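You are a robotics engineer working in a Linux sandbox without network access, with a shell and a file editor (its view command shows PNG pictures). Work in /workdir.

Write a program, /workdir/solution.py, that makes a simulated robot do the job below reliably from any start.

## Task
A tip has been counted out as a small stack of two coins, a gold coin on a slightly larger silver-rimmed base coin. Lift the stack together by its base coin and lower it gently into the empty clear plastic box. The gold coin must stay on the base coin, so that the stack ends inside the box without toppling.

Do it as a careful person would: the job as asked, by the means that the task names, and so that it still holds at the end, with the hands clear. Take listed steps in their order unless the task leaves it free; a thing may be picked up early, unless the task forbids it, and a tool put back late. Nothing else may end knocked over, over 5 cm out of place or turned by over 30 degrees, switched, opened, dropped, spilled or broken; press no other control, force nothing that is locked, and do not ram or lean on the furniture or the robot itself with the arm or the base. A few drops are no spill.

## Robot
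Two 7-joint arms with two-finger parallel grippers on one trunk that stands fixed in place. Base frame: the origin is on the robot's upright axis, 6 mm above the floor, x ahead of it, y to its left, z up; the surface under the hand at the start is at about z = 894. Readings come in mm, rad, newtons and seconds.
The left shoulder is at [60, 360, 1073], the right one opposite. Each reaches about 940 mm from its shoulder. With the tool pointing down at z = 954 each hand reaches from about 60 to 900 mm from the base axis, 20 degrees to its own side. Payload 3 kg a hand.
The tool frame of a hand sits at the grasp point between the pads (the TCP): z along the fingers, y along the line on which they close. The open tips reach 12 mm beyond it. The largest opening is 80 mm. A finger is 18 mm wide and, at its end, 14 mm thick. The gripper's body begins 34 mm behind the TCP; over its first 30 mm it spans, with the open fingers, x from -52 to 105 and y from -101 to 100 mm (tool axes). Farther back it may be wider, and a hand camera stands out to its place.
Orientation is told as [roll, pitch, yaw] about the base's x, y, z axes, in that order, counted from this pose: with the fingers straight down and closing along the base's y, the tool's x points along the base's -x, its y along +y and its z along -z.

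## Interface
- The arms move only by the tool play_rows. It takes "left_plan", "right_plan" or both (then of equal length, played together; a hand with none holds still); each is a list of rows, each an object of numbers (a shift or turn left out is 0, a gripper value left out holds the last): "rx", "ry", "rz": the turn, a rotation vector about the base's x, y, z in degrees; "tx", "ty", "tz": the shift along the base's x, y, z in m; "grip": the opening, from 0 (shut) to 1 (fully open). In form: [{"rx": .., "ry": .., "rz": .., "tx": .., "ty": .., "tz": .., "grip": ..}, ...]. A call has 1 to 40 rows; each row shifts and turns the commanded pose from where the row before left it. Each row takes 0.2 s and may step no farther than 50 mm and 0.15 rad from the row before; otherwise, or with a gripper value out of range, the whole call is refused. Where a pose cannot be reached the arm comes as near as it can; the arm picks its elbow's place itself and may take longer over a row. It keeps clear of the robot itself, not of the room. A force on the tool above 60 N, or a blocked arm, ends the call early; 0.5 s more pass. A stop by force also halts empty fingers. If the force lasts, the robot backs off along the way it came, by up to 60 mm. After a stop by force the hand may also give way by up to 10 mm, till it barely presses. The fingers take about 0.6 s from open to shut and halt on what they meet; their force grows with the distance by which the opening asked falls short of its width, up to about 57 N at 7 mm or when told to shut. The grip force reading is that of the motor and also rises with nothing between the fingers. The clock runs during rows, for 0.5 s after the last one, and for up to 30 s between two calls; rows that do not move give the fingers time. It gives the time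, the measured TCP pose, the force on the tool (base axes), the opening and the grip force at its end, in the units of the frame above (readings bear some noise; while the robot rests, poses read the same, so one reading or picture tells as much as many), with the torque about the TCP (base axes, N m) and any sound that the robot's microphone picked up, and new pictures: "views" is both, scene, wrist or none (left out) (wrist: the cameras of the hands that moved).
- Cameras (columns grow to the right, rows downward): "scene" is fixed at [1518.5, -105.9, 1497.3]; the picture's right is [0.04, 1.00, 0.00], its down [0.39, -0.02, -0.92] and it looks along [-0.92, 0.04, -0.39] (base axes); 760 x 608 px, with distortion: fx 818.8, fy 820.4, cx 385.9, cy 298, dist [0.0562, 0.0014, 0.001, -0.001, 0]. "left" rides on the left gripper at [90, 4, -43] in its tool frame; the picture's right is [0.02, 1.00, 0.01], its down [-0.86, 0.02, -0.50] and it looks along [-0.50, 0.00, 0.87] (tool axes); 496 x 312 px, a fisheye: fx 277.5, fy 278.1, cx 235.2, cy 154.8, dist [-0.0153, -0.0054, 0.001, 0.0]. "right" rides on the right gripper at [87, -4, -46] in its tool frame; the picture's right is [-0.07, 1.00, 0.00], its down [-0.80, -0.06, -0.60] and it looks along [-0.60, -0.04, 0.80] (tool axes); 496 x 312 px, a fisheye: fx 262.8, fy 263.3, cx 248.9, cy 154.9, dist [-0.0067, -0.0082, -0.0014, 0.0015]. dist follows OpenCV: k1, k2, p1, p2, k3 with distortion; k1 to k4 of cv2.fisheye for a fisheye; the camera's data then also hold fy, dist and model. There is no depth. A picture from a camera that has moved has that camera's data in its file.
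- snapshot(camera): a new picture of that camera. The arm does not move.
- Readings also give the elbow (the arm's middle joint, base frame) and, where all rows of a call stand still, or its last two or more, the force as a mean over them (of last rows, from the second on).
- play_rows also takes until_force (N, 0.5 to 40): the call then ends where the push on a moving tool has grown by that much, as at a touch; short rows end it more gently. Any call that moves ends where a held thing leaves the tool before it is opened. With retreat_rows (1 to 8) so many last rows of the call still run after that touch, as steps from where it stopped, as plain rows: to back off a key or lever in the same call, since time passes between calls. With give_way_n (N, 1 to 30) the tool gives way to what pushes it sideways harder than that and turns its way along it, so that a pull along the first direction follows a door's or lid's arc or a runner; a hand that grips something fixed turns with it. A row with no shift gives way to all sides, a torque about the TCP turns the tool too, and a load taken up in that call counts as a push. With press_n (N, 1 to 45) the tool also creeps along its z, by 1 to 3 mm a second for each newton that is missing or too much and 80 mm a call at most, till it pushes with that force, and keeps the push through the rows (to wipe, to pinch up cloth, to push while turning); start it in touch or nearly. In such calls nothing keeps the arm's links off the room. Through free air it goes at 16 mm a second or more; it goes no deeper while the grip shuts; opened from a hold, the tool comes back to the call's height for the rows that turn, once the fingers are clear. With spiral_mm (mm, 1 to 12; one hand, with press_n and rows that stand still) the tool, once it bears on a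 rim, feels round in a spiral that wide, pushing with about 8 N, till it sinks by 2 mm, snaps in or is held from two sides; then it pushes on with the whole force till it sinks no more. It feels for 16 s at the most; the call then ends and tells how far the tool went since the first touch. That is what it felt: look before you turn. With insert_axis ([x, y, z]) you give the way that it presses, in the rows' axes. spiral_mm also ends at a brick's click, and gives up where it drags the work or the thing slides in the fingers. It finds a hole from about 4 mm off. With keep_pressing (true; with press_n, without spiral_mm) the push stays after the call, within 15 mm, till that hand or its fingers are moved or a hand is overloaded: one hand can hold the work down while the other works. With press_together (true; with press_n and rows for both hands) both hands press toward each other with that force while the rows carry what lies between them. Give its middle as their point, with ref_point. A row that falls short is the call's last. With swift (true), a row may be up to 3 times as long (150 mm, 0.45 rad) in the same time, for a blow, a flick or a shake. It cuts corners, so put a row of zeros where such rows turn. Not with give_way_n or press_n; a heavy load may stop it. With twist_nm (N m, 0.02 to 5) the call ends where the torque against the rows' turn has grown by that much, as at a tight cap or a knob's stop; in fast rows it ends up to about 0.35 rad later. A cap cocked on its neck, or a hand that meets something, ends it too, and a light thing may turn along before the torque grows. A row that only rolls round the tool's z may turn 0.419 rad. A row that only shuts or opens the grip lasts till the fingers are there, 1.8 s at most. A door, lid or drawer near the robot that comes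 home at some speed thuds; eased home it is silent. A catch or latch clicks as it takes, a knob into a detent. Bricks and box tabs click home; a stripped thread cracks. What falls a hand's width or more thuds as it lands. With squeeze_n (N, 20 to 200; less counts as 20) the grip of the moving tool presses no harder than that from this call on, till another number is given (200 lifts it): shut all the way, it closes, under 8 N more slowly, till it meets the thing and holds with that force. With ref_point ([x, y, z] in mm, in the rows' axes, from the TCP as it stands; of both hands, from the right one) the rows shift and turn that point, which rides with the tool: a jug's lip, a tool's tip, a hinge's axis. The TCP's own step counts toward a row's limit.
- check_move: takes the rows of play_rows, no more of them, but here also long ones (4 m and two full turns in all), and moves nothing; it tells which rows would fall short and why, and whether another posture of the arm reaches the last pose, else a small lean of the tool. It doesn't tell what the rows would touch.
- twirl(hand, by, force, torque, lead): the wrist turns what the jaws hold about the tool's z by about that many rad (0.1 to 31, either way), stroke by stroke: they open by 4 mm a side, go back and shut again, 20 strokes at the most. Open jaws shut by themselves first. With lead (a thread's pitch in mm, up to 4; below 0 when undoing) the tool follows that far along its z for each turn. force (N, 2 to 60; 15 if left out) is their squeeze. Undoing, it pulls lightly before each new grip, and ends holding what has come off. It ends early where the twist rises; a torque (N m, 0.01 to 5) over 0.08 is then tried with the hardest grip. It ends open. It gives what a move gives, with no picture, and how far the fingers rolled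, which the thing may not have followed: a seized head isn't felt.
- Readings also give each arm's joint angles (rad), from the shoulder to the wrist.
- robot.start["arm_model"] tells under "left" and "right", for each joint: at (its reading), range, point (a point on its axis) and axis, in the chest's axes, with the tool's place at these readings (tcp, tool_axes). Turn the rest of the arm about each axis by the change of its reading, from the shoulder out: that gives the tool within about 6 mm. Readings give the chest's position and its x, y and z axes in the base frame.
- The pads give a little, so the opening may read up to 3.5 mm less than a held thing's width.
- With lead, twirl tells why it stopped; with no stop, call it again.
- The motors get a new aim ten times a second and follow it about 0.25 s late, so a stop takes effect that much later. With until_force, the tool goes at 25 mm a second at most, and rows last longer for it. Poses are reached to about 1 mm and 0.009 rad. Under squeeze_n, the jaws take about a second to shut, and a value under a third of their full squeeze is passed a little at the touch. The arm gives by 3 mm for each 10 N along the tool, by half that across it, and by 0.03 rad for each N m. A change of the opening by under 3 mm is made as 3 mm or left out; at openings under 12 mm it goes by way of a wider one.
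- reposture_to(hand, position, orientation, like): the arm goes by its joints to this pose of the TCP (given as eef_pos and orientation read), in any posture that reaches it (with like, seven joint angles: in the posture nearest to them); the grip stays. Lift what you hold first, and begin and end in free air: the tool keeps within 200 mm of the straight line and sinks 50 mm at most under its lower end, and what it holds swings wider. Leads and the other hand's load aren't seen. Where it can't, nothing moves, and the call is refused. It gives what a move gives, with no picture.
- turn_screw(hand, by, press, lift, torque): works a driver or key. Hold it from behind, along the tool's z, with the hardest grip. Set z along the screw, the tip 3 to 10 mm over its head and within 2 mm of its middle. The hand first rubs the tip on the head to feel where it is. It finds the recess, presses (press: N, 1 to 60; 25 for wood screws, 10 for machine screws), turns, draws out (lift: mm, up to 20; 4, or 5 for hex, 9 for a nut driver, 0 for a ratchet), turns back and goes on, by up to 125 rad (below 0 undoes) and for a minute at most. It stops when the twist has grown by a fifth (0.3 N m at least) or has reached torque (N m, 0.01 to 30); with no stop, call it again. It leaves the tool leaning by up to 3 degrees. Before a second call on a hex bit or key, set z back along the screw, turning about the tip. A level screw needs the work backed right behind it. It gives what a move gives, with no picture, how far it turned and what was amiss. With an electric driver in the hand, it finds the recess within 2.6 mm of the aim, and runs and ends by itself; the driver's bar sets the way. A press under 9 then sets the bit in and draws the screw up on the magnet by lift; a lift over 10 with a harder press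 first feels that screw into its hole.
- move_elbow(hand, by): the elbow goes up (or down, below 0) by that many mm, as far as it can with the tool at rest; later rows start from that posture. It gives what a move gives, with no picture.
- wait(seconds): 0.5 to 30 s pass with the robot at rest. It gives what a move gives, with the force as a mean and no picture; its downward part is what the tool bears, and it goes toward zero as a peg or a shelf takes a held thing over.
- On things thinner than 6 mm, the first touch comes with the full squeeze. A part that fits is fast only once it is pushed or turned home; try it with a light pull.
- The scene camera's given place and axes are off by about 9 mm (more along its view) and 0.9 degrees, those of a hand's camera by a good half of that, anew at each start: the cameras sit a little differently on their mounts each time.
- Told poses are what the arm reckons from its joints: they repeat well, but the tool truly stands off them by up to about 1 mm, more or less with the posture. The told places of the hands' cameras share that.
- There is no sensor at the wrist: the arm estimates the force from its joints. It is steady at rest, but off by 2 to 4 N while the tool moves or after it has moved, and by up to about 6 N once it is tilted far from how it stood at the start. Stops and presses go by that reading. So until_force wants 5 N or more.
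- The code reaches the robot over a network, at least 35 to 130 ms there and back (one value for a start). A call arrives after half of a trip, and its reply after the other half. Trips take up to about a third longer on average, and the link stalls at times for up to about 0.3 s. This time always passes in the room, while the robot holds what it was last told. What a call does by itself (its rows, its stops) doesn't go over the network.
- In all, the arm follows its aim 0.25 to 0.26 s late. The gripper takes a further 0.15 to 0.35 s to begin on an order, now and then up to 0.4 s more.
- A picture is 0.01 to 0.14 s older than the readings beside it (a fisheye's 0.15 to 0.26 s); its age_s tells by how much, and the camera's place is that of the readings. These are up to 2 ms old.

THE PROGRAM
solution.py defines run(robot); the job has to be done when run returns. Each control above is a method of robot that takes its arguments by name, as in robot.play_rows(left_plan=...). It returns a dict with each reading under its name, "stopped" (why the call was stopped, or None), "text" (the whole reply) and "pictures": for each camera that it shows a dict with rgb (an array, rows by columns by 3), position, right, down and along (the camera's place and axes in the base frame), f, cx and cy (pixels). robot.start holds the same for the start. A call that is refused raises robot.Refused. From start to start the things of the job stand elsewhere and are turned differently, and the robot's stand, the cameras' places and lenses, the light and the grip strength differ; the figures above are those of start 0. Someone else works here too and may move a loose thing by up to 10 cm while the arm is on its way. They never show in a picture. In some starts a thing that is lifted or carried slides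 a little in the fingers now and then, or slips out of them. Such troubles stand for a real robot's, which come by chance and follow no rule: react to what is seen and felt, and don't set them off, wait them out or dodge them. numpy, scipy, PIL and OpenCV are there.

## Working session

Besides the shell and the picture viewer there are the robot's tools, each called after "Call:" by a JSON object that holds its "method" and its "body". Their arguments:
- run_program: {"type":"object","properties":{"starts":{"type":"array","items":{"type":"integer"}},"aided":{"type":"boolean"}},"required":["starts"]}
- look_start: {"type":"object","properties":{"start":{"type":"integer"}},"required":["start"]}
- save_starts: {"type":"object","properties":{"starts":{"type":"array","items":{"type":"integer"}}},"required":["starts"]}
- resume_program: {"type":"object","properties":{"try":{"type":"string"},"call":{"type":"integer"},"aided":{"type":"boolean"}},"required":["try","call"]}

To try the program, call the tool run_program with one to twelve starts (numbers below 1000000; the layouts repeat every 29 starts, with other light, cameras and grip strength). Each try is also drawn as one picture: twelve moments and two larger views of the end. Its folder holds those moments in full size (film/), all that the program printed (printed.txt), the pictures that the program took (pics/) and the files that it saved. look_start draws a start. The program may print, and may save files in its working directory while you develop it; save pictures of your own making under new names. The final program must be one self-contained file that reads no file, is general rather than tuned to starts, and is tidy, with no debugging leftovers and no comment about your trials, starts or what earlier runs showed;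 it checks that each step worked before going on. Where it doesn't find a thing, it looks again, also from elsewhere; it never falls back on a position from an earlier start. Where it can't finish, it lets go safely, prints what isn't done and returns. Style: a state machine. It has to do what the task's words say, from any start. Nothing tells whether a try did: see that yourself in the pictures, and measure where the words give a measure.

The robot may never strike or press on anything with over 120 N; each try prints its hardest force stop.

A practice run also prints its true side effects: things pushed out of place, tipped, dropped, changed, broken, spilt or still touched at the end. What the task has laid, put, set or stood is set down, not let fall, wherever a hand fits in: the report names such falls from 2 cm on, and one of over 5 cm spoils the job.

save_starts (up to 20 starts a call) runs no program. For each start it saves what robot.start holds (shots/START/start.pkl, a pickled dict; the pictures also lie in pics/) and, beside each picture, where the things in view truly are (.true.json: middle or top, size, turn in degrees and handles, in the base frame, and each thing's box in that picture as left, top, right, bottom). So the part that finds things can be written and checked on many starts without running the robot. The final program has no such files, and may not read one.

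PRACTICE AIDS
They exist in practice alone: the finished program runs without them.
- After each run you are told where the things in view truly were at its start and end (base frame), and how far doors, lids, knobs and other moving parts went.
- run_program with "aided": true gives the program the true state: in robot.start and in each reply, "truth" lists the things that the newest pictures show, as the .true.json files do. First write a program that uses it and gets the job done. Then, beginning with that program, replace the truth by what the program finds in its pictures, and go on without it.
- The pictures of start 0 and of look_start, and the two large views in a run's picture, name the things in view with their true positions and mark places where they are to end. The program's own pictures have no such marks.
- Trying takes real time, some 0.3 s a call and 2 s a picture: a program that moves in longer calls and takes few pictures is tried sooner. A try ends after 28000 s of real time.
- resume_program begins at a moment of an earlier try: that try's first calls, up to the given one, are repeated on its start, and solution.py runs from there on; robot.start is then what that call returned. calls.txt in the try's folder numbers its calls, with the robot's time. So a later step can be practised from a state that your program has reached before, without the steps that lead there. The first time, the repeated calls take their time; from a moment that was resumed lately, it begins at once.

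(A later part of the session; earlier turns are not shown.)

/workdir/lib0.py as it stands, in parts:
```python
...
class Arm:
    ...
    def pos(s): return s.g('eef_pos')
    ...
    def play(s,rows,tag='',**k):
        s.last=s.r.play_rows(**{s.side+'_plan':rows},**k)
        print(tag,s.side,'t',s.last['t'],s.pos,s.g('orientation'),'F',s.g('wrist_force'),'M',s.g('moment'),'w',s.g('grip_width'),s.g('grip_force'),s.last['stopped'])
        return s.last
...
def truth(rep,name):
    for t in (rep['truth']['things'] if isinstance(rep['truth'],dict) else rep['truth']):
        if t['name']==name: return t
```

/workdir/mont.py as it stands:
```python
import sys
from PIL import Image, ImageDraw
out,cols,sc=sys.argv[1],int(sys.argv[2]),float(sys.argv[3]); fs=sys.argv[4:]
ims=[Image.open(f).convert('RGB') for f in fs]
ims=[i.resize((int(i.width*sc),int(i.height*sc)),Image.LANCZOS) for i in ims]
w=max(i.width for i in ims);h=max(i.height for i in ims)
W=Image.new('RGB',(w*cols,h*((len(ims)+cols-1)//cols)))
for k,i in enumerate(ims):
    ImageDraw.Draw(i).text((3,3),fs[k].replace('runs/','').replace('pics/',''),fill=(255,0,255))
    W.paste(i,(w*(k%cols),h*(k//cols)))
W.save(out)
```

Call:
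{"method": "run_program", "body": {"starts": [2,3,6], "aided": true}}

```text
start 2: the program ran to its end; ended at 61 s after 19 calls; force stops 0; side effects: none; picture: runs/004_start2/film.png
truly, at the start (base frame, mm): two euro coin middle [678.0, 116.0, 915.0], turned -83.0 degrees; note box middle [589.0, -98.0, 951.0], turned 57.0 degrees; plus key middle [850.0, -197.0, 927.0], slid to -0.0 (shut 0.0, open 2.0); equals key middle [847.0, -169.0, 927.0], slid to -0.0 (shut 0.0, open 2.0); comma key middle [844.0, -141.0, 927.0], slid to -0.0 (shut 0.0, open 2.0); zero key middle [840.0, -114.0, 927.0], slid to -0.0 (shut 0.0, open 2.0); fifty cent coin middle [678.0, 116.0, 917.0], turned -83.0 degrees; minus key middle [876.0, -194.0, 927.0], slid to -0.0 (shut 0.0, open 2.0); three key middle [873.0, -166.0, 927.0], slid to -0.0 (shut 0.0, open 2.0); receipt pad middle [678.0, 116.0, 910.0], turned -83.0 degrees; two key middle [869.0, -138.0, 927.0], slid to -0.0 (shut 0.0, open 2.0); one key middle [866.0, -111.0, 927.0], slid to -0.0 (shut 0.0, open 2.0); times key middle [902.0, -191.0, 927.0], slid to -0.0 (shut 0.0, open 2.0); six key middle [899.0, -163.0, 927.0], slid to -0.0 (shut 0.0, open 2.0); ten euro banknote middle [890.0, -260.0, 912.0], its own corners [[833.0, -302.0, 912.0], [958.0, -283.0, 912.0], [948.0, -217.0, 912.0], [823.0, -236.0, 912.0]], 100% lying open; five key middle [895.0, -135.0, 927.0], slid to -0.0 (shut 0.0, open 2.0)
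truly, at the end (base frame, mm): two euro coin middle [695.0, 118.0, 915.0], turned -80.0 degrees; note box middle [648.0, -161.0, 951.0], turned 59.0 degrees; fifty cent coin middle [693.0, 117.0, 917.0], turned -79.0 degrees; receipt pad middle [678.0, 119.0, 910.0], turned -83.0 degrees; zero key middle [840.0, -114.0, 927.0], slid to -0.0 (shut 0.0, open 2.0); player card middle [878.0, -8.0, 955.0], turned -84.0 degrees; comma key middle [844.0, -141.0, 927.0], slid to -0.0 (shut 0.0, open 2.0); ok key middle [842.0, 110.0, 941.0], slid to -0.0 (shut 0.0, open 2.0); one key middle [866.0, -111.0, 927.0], slid to -0.0 (shut 0.0, open 2.0); equals key middle [847.0, -169.0, 927.0], slid to -0.0 (shut 0.0, open 2.0); two key middle [869.0, -138.0, 927.0], slid to -0.0 (shut 0.0, open 2.0); pay out key middle [836.0, 162.0, 941.0], slid to -0.0 (shut 0.0, open 2.0); player card middle [914.0, -4.0, 955.0], turned -84.0 degrees; plus key middle [850.0, -197.0, 927.0], slid to -0.0 (shut 0.0, open 2.0); four key middle [892.0, -107.0, 927.0], slid to -0.0 (shut 0.0, open 2.0); three key middle [873.0, -166.0, 927.0], slid to -0.0 (shut 0.0, open 2.0)
truly, parts that move: plus key slides from 0 (shut) to 2 (open) mm: -0 at the start, -0 to -0 on the way, -0 at the end; equals key slides from 0 (shut) to 2 (open) mm: -0 at the start, -0 to -0 on the way, -0 at the end; comma key slides from 0 (shut) to 2 (open) mm: -0 at the start, -0 to -0 on the way, -0 at the end; zero key slides from 0 (shut) to 2 (open) mm: -0 at the start, -0 to -0 on the way, -0 at the end; minus key slides from 0 (shut) to 2 (open) mm: -0 at the start, -0 to -0 on the way, -0 at the end; three key slides from 0 (shut) to 2 (open) mm: -0 at the start, -0 to -0 on the way, -0 at the end; two key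 slides from 0 (shut) to 2 (open) mm: -0 at the start, -0 to -0 on the way, -0 at the end; one key slides from 0 (shut) to 2 (open) mm: -0 at the start, -0 to -0 on the way, -0 at the end
ft t 18.2 [678.4 116.4 930.7] [0. 0. 0.] F [ 0.  -0.3  0.5] M [0.11 0.24 0.  ] w 24.5 16.0 None
    ([678.0, 116.0, 919.0], -83.0, 0)
    ([678.0, 117.0, 921.0], -83.0, 0)
 left t 26.8 [678.2 116.4 931.1] [ 0.002 -0.002  0.   ] F [0.2 0.2 0.1] M [-0.01  0.32  0.05] w 24.5 16.0 None
    ([678.0, 116.0, 919.0], -83.0, 0)
    ([678.0, 117.0, 922.0], -83.0, 0)
 left t 33.9 [677.9 116.4 930.9] [ 0.    -0.002  0.   ] F [0.2 0.6 0. ] M [ 0.04  0.16 -0.06] w 10.8 0.0 stopped in row 32 (left hand): the held thing left the tool; the commanded pose is now the measured one
    ([695.0, 117.0, 915.0], -80.0, 0)
    ([694.0, 117.0, 917.0], -79.0, 0)
 ->[ 400 -400 1250] right t 35.9 [ 400.2 -400.  1250.4] [ 0.001 -0.001  0.   ] F [ 1.4  1.2 -2.1] M [0.01 0.07 0.1 ] w 80.0 0.1 None
 ->[ 678.5  116.5 1020. ] left t 38.3 [ 677.6  116.6 1020.1] [ 0.    -0.002  0.   ] F [-1.2  0.3 -0.7] M [-0.09  0.   -0.12] w 0.0 12.1 None
    ([695.0, 118.0, 915.0], -80.0, 0)
    ([693.0, 117.0, 917.0], -79.0, 0)
 ->[ 589.  -98. 1020.] left t 43.7 [ 588.9  -97.2 1019.3] [ 0.    -0.005  0.208] F [ 1.9  0.1 -0.2] M [0.03 0.38 0.1 ] w 0.0 11.6 None
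    ([695.0, 118.0, 915.0], -80.0, 0)
    ([693.0, 117.0, 917.0], -79.0, 0)
 ->[589. -98. 970.] left t 46.3 [589.3 -97.8 970.5] [-0.002  0.004  0.208] F [-0.5 -1.4  1. ] M [0.19 0.1  0.13] w 0.0 11.7 None
 ->[589. -98. 950.] left t 49.5 [589.7 -98.3 961.6] [-0.004  0.004  0.208] F [0.5 0.5 2. ] M [-0.02  0.3   0.19] w 0.0 11.8 stopped in row 13 (left hand): the force on the tool changed by as much as was asked; the commanded pose now lies on the row's line, as far along as the tool got
    ([695.0, 118.0, 915.0], -80.0, 0)
    ([693.0, 117.0, 917.0], -79.0, 0)
open left t 51.4 [589.7 -98.3 961.6] [-0.004  0.002  0.208] F [ 0.5 -0.1  1.1] M [0.03 0.32 0.17] w 31.9 0.1 None
    ([695.0, 118.0, 915.0], -80.0, 0)
    ([693.0, 117.0, 917.0], -79.0, 0)
 ->[ 589.7  -98.3 1061.6] left t 54.0 [ 589.6  -98.4 1062. ] [-0.004  0.002  0.208] F [ 0.  -1.  -0.5] M [ 0.21  0.1  -0.01] w 31.9 0.1 None
    ([695.0, 118.0, 915.0], -80.0, 0)
    ([693.0, 117.0, 917.0], -79.0, 0)
 ->[ 550   40 1200] left t 56.2 [ 549.3   40.3 1198.4] [-1.046  0.003  0.002] F [ 1.3 -3.5 -2.2] M [0.23 0.06 0.07] w 49.9 0.0 None
 ->[ 600  -30 1150] right t 59.0 [ 599.2  -30.5 1150.9] [1.215 0.    0.002] F [-0.6  0.7 -2.2] M [ 0.35 -0.28 -0.21] w 80.0 0.0 None
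 ->[ 550   20 1160] left t 60.5 [ 550.4   20.1 1160.2] [-0.873 -0.004  0.002] F [ 0.8 -2.  -1.8] M [0.11 0.04 0.  ] w 80.0 0.0 None

start 3: the program ran to its end; ended at 62 s after 19 calls; force stops 0; side effects: none; picture: runs/004_start3/film.png
truly, at the start (base frame, mm): two euro coin middle [639.0, 101.0, 901.0], turned -85.0 degrees; note box middle [541.0, -61.0, 938.0], turned 29.0 degrees; fifty cent coin middle [639.0, 101.0, 903.0], turned -85.0 degrees; receipt pad middle [639.0, 101.0, 897.0], turned -85.0 degrees
truly, at the end (base frame, mm): two euro coin middle [541.0, -61.0, 898.0], turned -97.0 degrees; note box middle [541.0, -61.0, 938.0], turned 29.0 degrees; fifty cent coin middle [541.0, -60.0, 900.0], turned -98.0 degrees; receipt pad middle [639.0, 101.0, 897.0], turned -85.0 degrees; player card middle [820.0, -11.0, 941.0], turned -85.0 degrees; zero key middle [784.0, -112.0, 913.0], slid to -0.0 (shut 0.0, open 2.0); comma key middle [783.0, -140.0, 913.0], slid to -0.0 (shut 0.0, open 2.0); ok key middle [803.0, 90.0, 927.0], slid to -0.0 (shut 0.0, open 2.0); one key middle [810.0, -113.0, 913.0], slid to -0.0 (shut 0.0, open 2.0); equals key middle [781.0, -168.0, 913.0], slid to -0.0 (shut 0.0, open 2.0); player card middle [856.0, -8.0, 941.0], turned -85.0 degrees; two key middle [809.0, -141.0, 913.0], slid to -0.0 (shut 0.0, open 2.0); plus key middle [780.0, -196.0, 913.0], slid to -0.0 (shut 0.0, open 2.0); pay out key middle [798.0, 142.0, 927.0], slid to -0.0 (shut 0.0, open 2.0); three key middle [807.0, -169.0, 913.0], slid to -0.0 (shut 0.0, open 2.0); four key middle [836.0, -115.0, 913.0], slid to -0.0 (shut 0.0, open 2.0)
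truly, parts that move: pay out key slides from 0 (shut) to 2 (open) mm: -0 at the start, -0 to -0 on the way, -0 at the end; ok key slides from 0 (shut) to 2 (open) mm: -0 at the start, -0 to -0 on the way, -0 at the end; plus five key slides from 0 (shut) to 2 (open) mm: -0 at the start, -0 to -0 on the way, -0 at the end; plus ten key slides from 0 (shut) to 2 (open) mm: -0 at the start, -0 to -0 on the way, -0 at the end; zero key slides from 0 (shut) to 2 (open) mm: -0 at the start, -0 to -0 on the way, -0 at the end; one key slides from 0 (shut) to 2 (open) mm: -0 at the start, -0 to -0 on the way, -0 at the end; comma key slides from 0 (shut) to 2 (open) mm: -0 at the start, -0 to -0 on the way, -0 at the end; equals key slides from 0 (shut) to 2 (open) mm: -0 at the start, -0 to -0 on the way, -0 at the end
09 -0.24] w 24.4 17.3 None
    ([639.0, 100.0, 904.0], -84.0, 0)
    ([639.0, 100.0, 907.0], -84.0, 0)
 left t 19.7 [638.9 100.6 915.8] [0. 0. 0.] F [0.6 0.4 0.6] M [-0.02 -0.1  -0.24] w 24.4 15.8 None
    ([639.0, 100.0, 905.0], -84.0, 0)
    ([639.0, 100.0, 907.0], -84.0, 0)
 left t 28.3 [638.9 100.6 915.7] [0. 0. 0.] F [0.4 0.3 0.6] M [-0.02 -0.11 -0.24] w 24.2 20.6 None
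    ([639.0, 100.0, 905.0], -84.0, 0)
    ([639.0, 100.0, 907.0], -84.0, 0)
 left t 35.4 [638.5 100.3 915.2] [0.002 0.    0.   ] F [ 0.7 -1.5 -0.4] M [ 0.22  0.06 -0.13] w 24.4 20.9 None
    ([639.0, 100.0, 904.0], -81.0, 0)
    ([639.0, 100.0, 906.0], -82.0, 0)
 ->[ 400 -400 1250] right t 37.2 [ 399.7 -399.8 1249.3] [0.005 0.    0.   ] F [0.8 1.6 0. ] M [-0.28  0.09 -0.09] w 80.0 0.0 None
 ->[ 638.8  100.5 1007. ] left t 39.9 [ 639.   100.1 1006.9] [0. 0. 0.] F [ 0.7 -1.9 -0.1] M [ 0.29 -0.02 -0.22] w 24.4 22.2 None
    ([639.0, 100.0, 996.0], -81.0, 0)
    ([639.0, 100.0, 998.0], -82.0, 0)
 ->[ 541.  -61. 1007.] left t 44.3 [ 539.9  -60.8 1006.8] [ 0.    -0.002 -0.276] F [ 0.8 -0.9 -0.4] M [ 0.16  0.17 -0.02] w 24.4 22.1 None
    ([540.0, -61.0, 996.0], -97.0, 0)
    ([540.0, -61.0, 998.0], -98.0, 0)
 ->[541. -61. 957.] left t 46.9 [541.2 -60.7 956.5] [ 0.     0.    -0.283] F [ 0.  -1.   0.9] M [ 0.11 -0.12 -0.11] w 24.4 21.8 None
 ->[541. -61. 937.] left t 50.4 [541.9 -61.4 947.3] [ 0.    -0.002 -0.284] F [ 0.5 -1.   0.7] M [-0.02  0.11 -0.03] w 24.4 21.2 stopped in row 14 (left hand): the force on the tool changed by as much as was asked; the commanded pose now lies on the row's line, as far along as the tool got
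    ([542.0, -62.0, 936.0], -97.0, 0)
    ([542.0, -62.0, 938.0], -98.0, 0)
open left t 52.2 [540.9 -61.5 947.4] [ 0.    -0.002 -0.284] F [ 0.9 -0.8  0.4] M [-0.04  0.09 -0.06] w 32.2 0.1 None
    ([541.0, -61.0, 898.0], -97.0, 0)
    ([541.0, -60.0, 900.0], -98.0, 0)
 ->[ 540.9  -61.5 1047.4] left t 55.1 [ 541.1  -61.1 1047.9] [ 0.    -0.002 -0.284] F [ 0.6 -0.2 -0.5] M [ 0.05  0.08 -0.09] w 32.2 0.0 None
    ([541.0, -61.0, 898.0], -97.0, 0)
    ([541.0, -60.0, 900.0], -98.0, 0)
 ->[ 550   40 1200] left t 57.3 [ 550.2   39.7 1199.9] [-1.051  0.005 -0.002] F [ 1.8 -0.5  1.6] M [-0.09 -0.07 -0.12] w 50.4 0.0 None
 ->[ 600  -30 1150] right t 60.1 [ 600.   -30.6 1151.4] [1.217 0.002 0.   ] F [ 0.  -0.8  1.8] M [-0.15 -0.01  0.05] w 80.0 0.0 None
 ->[ 550   20 1160] left t 61.2 [ 550.2   21.1 1160.1] [-0.873 -0.002  0.006] F [1.2 1.5 1.5] M [ 0.1  -0.01 -0.01] w 80.0 0.1 None

start 6: the program ran to its end; ended at 60 s after 19 calls; force stops 0; side effects: none; picture: runs/004_start6/film.png
truly, at the start (base frame, mm): two euro coin middle [640.0, 45.0, 912.0], turned -92.0 degrees; note box middle [585.0, -132.0, 949.0], turned -160.0 degrees; fifty cent coin middle [640.0, 45.0, 915.0], turned -92.0 degrees; receipt pad middle [640.0, 45.0, 908.0], turned -92.0 degrees; plus key middle [771.0, -274.0, 925.0], slid to -0.0 (shut 0.0, open 2.0); equals key middle [774.0, -246.0, 925.0], slid to -0.0 (shut 0.0, open 2.0); comma key middle [777.0, -218.0, 925.0], slid to -0.0 (shut 0.0, open 2.0); minus key middle [797.0, -276.0, 925.0], slid to -0.0 (shut 0.0, open 2.0); three key middle [800.0, -248.0, 925.0], slid to -0.0 (shut 0.0, open 2.0); zero key middle [780.0, -190.0, 925.0], slid to -0.0 (shut 0.0, open 2.0); pay out key middle [802.0,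 66.0, 939.0], slid to -0.0 (shut 0.0, open 2.0); ten euro banknote middle [793.0, -359.0, 910.0], its own corners [[729.0, -392.0, 909.0], [856.0, -393.0, 909.0], [856.0, -326.0, 909.0], [730.0, -325.0, 909.0]], 100% lying open; two key middle [803.0, -220.0, 925.0], slid to -0.0 (shut 0.0, open 2.0); times key middle [823.0, -279.0, 925.0], slid to -0.0 (shut 0.0, open 2.0); six key middle [826.0, -251.0, 925.0], slid to -0.0 (shut 0.0, open 2.0); one key middle [805.0, -193.0, 925.0], slid to -0.0 (shut 0.0, open 2.0)
truly, at the end (base frame, mm): two euro coin middle [584.0, -133.0, 909.0], turned -127.0 degrees; note box middle [585.0, -132.0, 949.0], turned -160.0 degrees; receipt pad middle [640.0, 45.0, 908.0], turned -92.0 degrees; fifty cent coin middle [584.0, -133.0, 912.0], turned -116.0 degrees; player card middle [788.0, -107.0, 953.0], turned -94.0 degrees; ok key middle [801.0, 14.0, 939.0], slid to -0.0 (shut 0.0, open 2.0); pay out key middle [802.0, 66.0, 939.0], slid to -0.0 (shut 0.0, open 2.0); player card middle [824.0, -109.0, 953.0], turned -94.0 degrees; zero key middle [780.0, -190.0, 925.0], slid to -0.0 (shut 0.0, open 2.0); plus five key middle [840.0, 65.0, 939.0], slid to -0.0 (shut 0.0, open 2.0); player card middle [860.0, -112.0, 953.0], turned -94.0 degrees; comma key middle [777.0, -218.0, 925.0], slid to -0.0 (shut 0.0, open 2.0); one key middle [805.0, -193.0, 925.0], slid to -0.0 (shut 0.0, open 2.0); card rack middle [858.0, -112.0, 918.0], turned -94.0 degrees; equals key middle [774.0, -246.0, 925.0], slid to -0.0 (shut 0.0, open 2.0); two key middle [803.0, -220.0, 925.0], slid to -0.0 (shut 0.0, open 2.0)
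truly, parts that move: plus key slides from 0 (shut) to 2 (open) mm: -0 at the start, -0 to -0 on the way, -0 at the end; equals key slides from 0 (shut) to 2 (open) mm: -0 at the start, -0 to -0 on the way, -0 at the end; comma key slides from 0 (shut) to 2 (open) mm: -0 at the start, -0 to -0 on the way, -0 at the end; minus key slides from 0 (shut) to 2 (open) mm: -0 at the start, -0 to -0 on the way, -0 at the end; three key slides from 0 (shut) to 2 (open) mm: -0 at the start, -0 to -0 on the way, -0 at the end; zero key slides from 0 (shut) to 2 (open) mm: -0 at the start, -0 to -0 on the way, -0 at the end; pay out key slides from 0 (shut) to 2 (open) mm: -0 at the start, -0 to -0 on the way, -0 at the end; two key slides from 0 (shut) to 2 (open) mm: -0 at the start, -0 to -0 on the way, -0 at the end
39.0, 44.0, 917.0], -92.0, 0)
    ([639.0, 45.0, 919.0], -92.0, 0)
 left t 17.3 [639.8  45.  928.2] [0. 0. 0.] F [ 0.3 -1.5 -0.2] M [ 0.23  0.02 -0.05] w 24.4 18.2 None
    ([640.0, 44.0, 917.0], -92.0, 0)
    ([640.0, 45.0, 919.0], -92.0, 0)
 left t 25.9 [639.8  44.9 928.2] [0. 0. 0.] F [ 0.3 -1.5 -0.2] M [ 0.23  0.02 -0.04] w 24.4 18.5 None
    ([639.0, 44.0, 917.0], -92.0, 0)
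    ([640.0, 44.0, 919.0], -92.0, 0)
 left t 33.0 [639.2  44.6 928.5] [0. 0. 0.] F [-2.8 -0.6 -0.7] M [ 0.17 -0.3  -0.05] w 24.4 18.1 None
    ([639.0, 44.0, 917.0], -92.0, 0)
    ([639.0, 44.0, 920.0], -92.0, 0)
 ->[ 400 -400 1250] right t 34.6 [ 400.  -399.5 1249.8] [ 0.002 -0.002  0.003] F [ 1.4 -0.7  0.9] M [0.12 0.2  0.16] w 80.0 0.2 None
 ->[ 640.1   45.2 1018. ] left t 37.2 [ 639.3   45.2 1018.5] [0.002 0.    0.   ] F [-0.9 -3.7 -2.3] M [ 0.48 -0.13 -0.03] w 24.4 18.0 None
    ([639.0, 45.0, 1007.0], -92.0, 0)
    ([639.0, 45.0, 1010.0], -92.0, 0)
 ->[ 585. -132. 1018.] left t 41.7 [ 584.7 -131.7 1018.1] [-0.005  0.002 -0.436] F [ 0.2 -2.7  0.3] M [0.3  0.07 0.04] w 24.4 18.4 None
    ([584.0, -132.0, 1007.0], -117.0, 0)
    ([584.0, -132.0, 1009.0], -117.0, 0)
 ->[ 585. -132.  968.] left t 44.6 [ 584.2 -132.4  967.7] [ 0.002  0.002 -0.434] F [-0.9 -1.2  0.4] M [ 0.15 -0.13  0.2 ] w 24.4 17.9 None
 ->[ 585. -132.  948.] left t 47.9 [ 584.5 -132.4  959. ] [ 0.    -0.005 -0.44 ] F [-2.3 -0.3 -1.3] M [ 0.16 -0.3   0.15] w 24.4 18.0 stopped in row 13 (left hand): the force on the tool changed by as much as was asked; the commanded pose now lies on the row's line, as far along as the tool got
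    ([584.0, -133.0, 948.0], -129.0, 0)
    ([584.0, -133.0, 950.0], -119.0, 0)
open left t 49.7 [ 584.5 -132.4  959. ] [ 0.    -0.005 -0.44 ] F [-2.1 -0.2 -2. ] M [ 0.11 -0.27  0.15] w 32.5 0.1 None
    ([584.0, -133.0, 909.0], -127.0, 0)
    ([584.0, -133.0, 912.0], -116.0, 0)
 ->[ 584.5 -132.4 1059. ] left t 52.3 [ 584.2 -131.7 1059.1] [ 0.    -0.005 -0.44 ] F [-0.7 -1.4 -0.3] M [ 0.17 -0.07 -0.03] w 32.5 0.1 None
    ([584.0, -133.0, 909.0], -127.0, 0)
    ([584.0, -133.0, 912.0], -116.0, 0)
 ->[ 550   40 1200] left t 54.8 [ 550.3   40.1 1200.6] [-1.056  0.     0.   ] F [ 0.7 -2.9 -0.1] M [ 0.37 -0.22 -0.08] w 50.5 0.1 None
 ->[ 600  -30 1150] right t 57.7 [ 600.5  -29.5 1149.9] [1.22  0.002 0.002] F [ 2.2 -0.9  1.3] M [-0.26 -0.13  0.29] w 80.0 0.1 None
 ->[ 550   20 1160] left t 59.2 [ 549.6   19.6 1160. ] [-0.873 -0.004 -0.004] F [ 0.5 -0.5 -1.8] M [ 0.17 -0.07 -0.11] w 80.0 0.0 None
```

```bash
cd /workdir; python - <<'E'
import pickle,numpy as np
from scipy.spatial.transform import Rotation as Rot
A=[]
for s in range(40):
    d=pickle.load(open(f'shots/{s}/start.pkl','rb'))
    for h in('left','right'):
        p=d['pictures'][h]; R=Rot.from_euler('xyz',d[h+'_orientation']).as_matrix()@np.diag([-1,1,-1])
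        al=R.T@p['along'];ri=R.T@p['right']
        A.append([*R.T@(p['position']-d[h+'_eef_pos']),np.degrees(np.arctan2(-al[0],al[2])),np.degrees(al[1]),np.degrees(ri[0]),p['f'],p['cx'],p['cy'],*p['rgb'].shape[:2]])
        assert p['model']=='fisheye'
A=np.array(A);np.set_printoptions(precision=1,suppress=True)
print(A.min(0),A.max(0),A.mean(0),sep='\n')
E
ls runs/004_start3/pics | tail -8; python mont.py v/m.png 2 1.6 runs/004_start3/pics/01[5-9]*.png runs/004_start3/pics/01[24]_left.png
```

```text
[ 82.9  -6.9 -49.5  29.3  -3.9  -5.6 243.3 233.1 147.4 312.  496. ]
[ 94.8   6.5 -40.   39.2   3.6   6.3 285.4 262.9 165.4 312.  496. ]
[ 88.8  -0.1 -45.8  34.5  -0.1   0.3 268.3 247.7 156.6 312.  496. ]
019_scene.json
019_scene.png
021_right.json
021_right.png
024_right.json
024_right.png
025_left.json
025_left.png
```

View /workdir/v/m.png

```text
read_image /workdir/v/m.png failed: ret.returncode=1, ret.stderr=b'convert: the picture is 2432x4860 pixels; each side may be at most 4096\n'
```

```bash
cd /workdir; python mont.py v/m.png 2 1.6 runs/004_start3/pics/02*.png runs/004_start3/pics/01[589]_left.png
```

```text
(no output)
```

View /workdir/v/m.png

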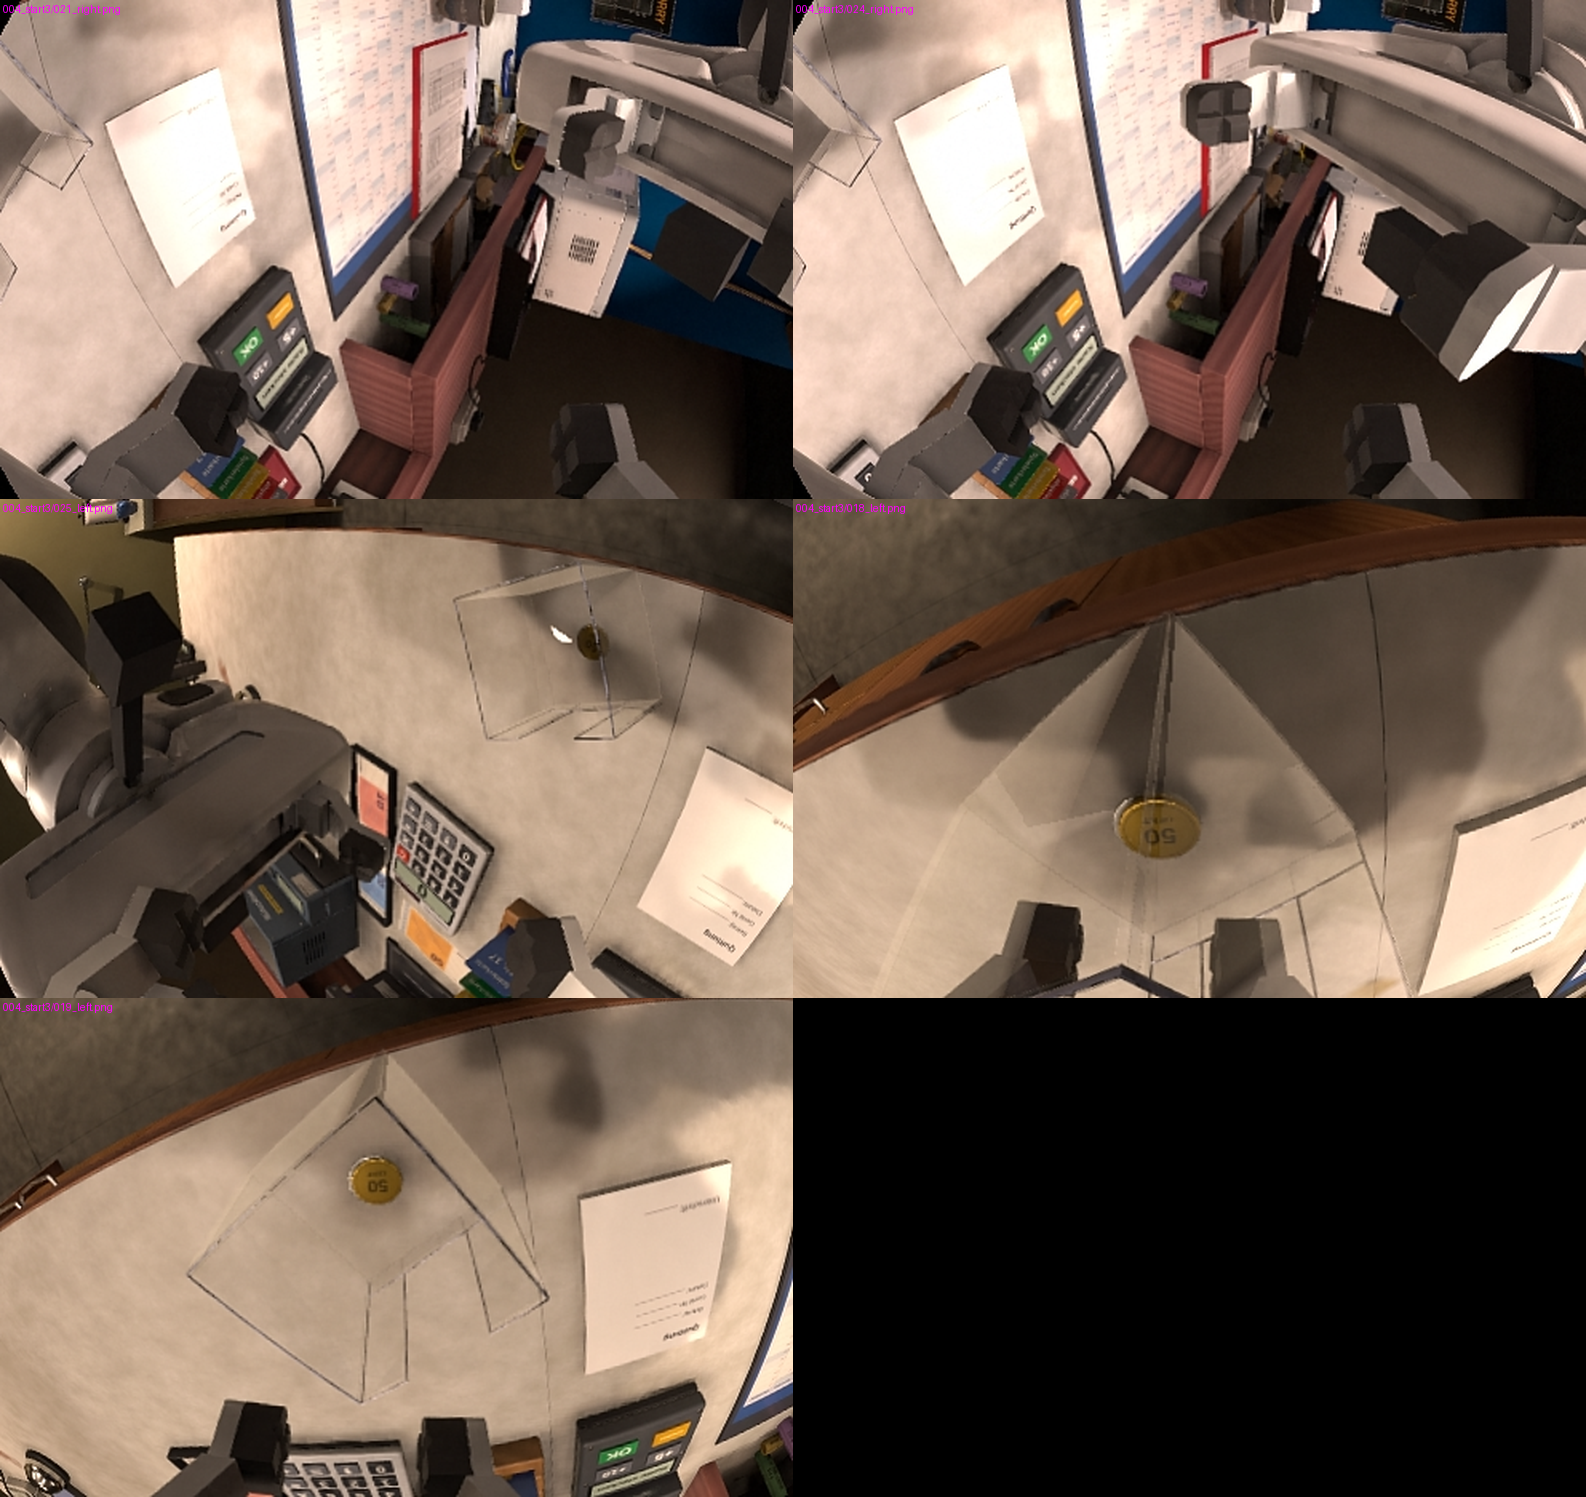

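```bash
cd /workdir; sed -i 's/^        print(tag,s.side.*$/        LOG.append((tag,s.side,s.last))/' lib0.py; sed -i 's/^R0=/LOG=[]\nR0=/' lib0.py; cat lib0.py > solution.py; cat >> solution.py <<'E'
def run(robot):
    try: flow(robot)
    finally: pickle.dump([('start','',robot.start)]+LOG,open('log.pkl','wb'))
def flow(robot):
    K={}
    def upd(r):
        for n in('two euro coin','fifty cent coin','note box'):
            t=truth(r,n) if r.get('truth') else None
            if t: K[n[0]]=t
        return r
    upd(robot.start)
    C=lambda:np.array(K['t']['centre'][:2]); B=lambda:np.array(K['n']['centre'][:2])
    C0,B0=C(),B()
    T=K['n']['foot_top_z'][0]
    far=lambda sg:max(np.hypot(*(p-[60,360*sg])) for p in(C(),B()))
    sg=1 if far(1)<far(-1) else -1
    a=Arm(robot,'left' if sg>0 else 'right'); o=Arm(robot,'right' if sg>0 else 'left')
    o.go([380,-480*sg,1250]); a.last=o.last
    def go(xy,h,yaw,tag,views='wrist',**k): return upd(a.go([xy[0],xy[1],T+h],yaw,tag=tag,views=views,hold=2,**k))
    y0=-15*sg
    go((C()+B())/2,240,0,'survey')
    go(B(),190,y0-25,'box1')
    go(B(),170,y0+25,'box2')
    go(C(),130,y0+45,'coin1',grip=45)
    go(C(),130,y0-45,'coin2')
    d=B()-C(); bear=np.degrees(np.arctan2(d[1],d[0]))
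    def clear(yaw):
        by=np.radians(K['n']['yaw']); Rb=np.array([[np.cos(by),-np.sin(by)],[np.sin(by),np.cos(by)]])
        g=np.stack(np.meshgrid(*[np.linspace(-46,46,24)]*2),-1).reshape(-1,2)@Rb.T+d
        y=np.radians(yaw); q=g@np.array([[np.cos(y),-np.sin(y)],[np.sin(y),np.cos(y)]])
        return min(np.linalg.norm(np.maximum(abs(q-c)-h,0),axis=1).min() for c,h in(([0,0],[32,104]),([-35,0],[87,25])))
    gy=max(np.arange(-90,91,5.),key=lambda y:min(clear(y),25)-abs(y)*.05)
    go(C(),115,gy,'coin3')
    go(C(),70,gy,'coin4')
    go(C(),28,gy,'coin5',grip=38)
    a.go([*C(),T+10],gy,step=1,until_force=5,tag='touch')
    zt=a.pos[2]
    upd(a.play([{'grip':0}]+[{'tx':0}]*2,tag='shut',squeeze_n=20,views='wrist'))
    w=a.g('grip_width')
    go(C(),65,gy,'lift',step=8)
    yaw=(K['n']['yaw']+45-y0+45)%90-45+y0
    d=B()-C()
    go(B()-d/np.linalg.norm(d)*115,112,yaw,'near',step=10)
    go(B(),112,yaw,'over',step=10)
    go(B(),62,yaw,'in',step=5,until_force=6)
    a.go([*B(),T+45],yaw,step=1,until_force=5,tag='rim')
    zr=a.pos[2];w2=a.g('grip_width')
    upd(a.play([{'grip':30/80}]+[{'tx':0}]*3,tag='open',views='wrist'))
    go(a.pos[:2],150,yaw,'up',step=10)
    print('R',a.side,'gy',gy,'clear %.0f'%clear(gy),'touch %.1f rim %.1f'%(zt-T,zr-T),'w',w,w2,'boxmoved',B()-B0,'coin-box',C()-B(),'gold-base',np.subtract(K['f']['centre'],K['t']['centre']),[t[:6] for t,_,r in LOG if 'reach' in r['text'] or 'left the' in r['text']])
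E
```

```text
(no output)
```

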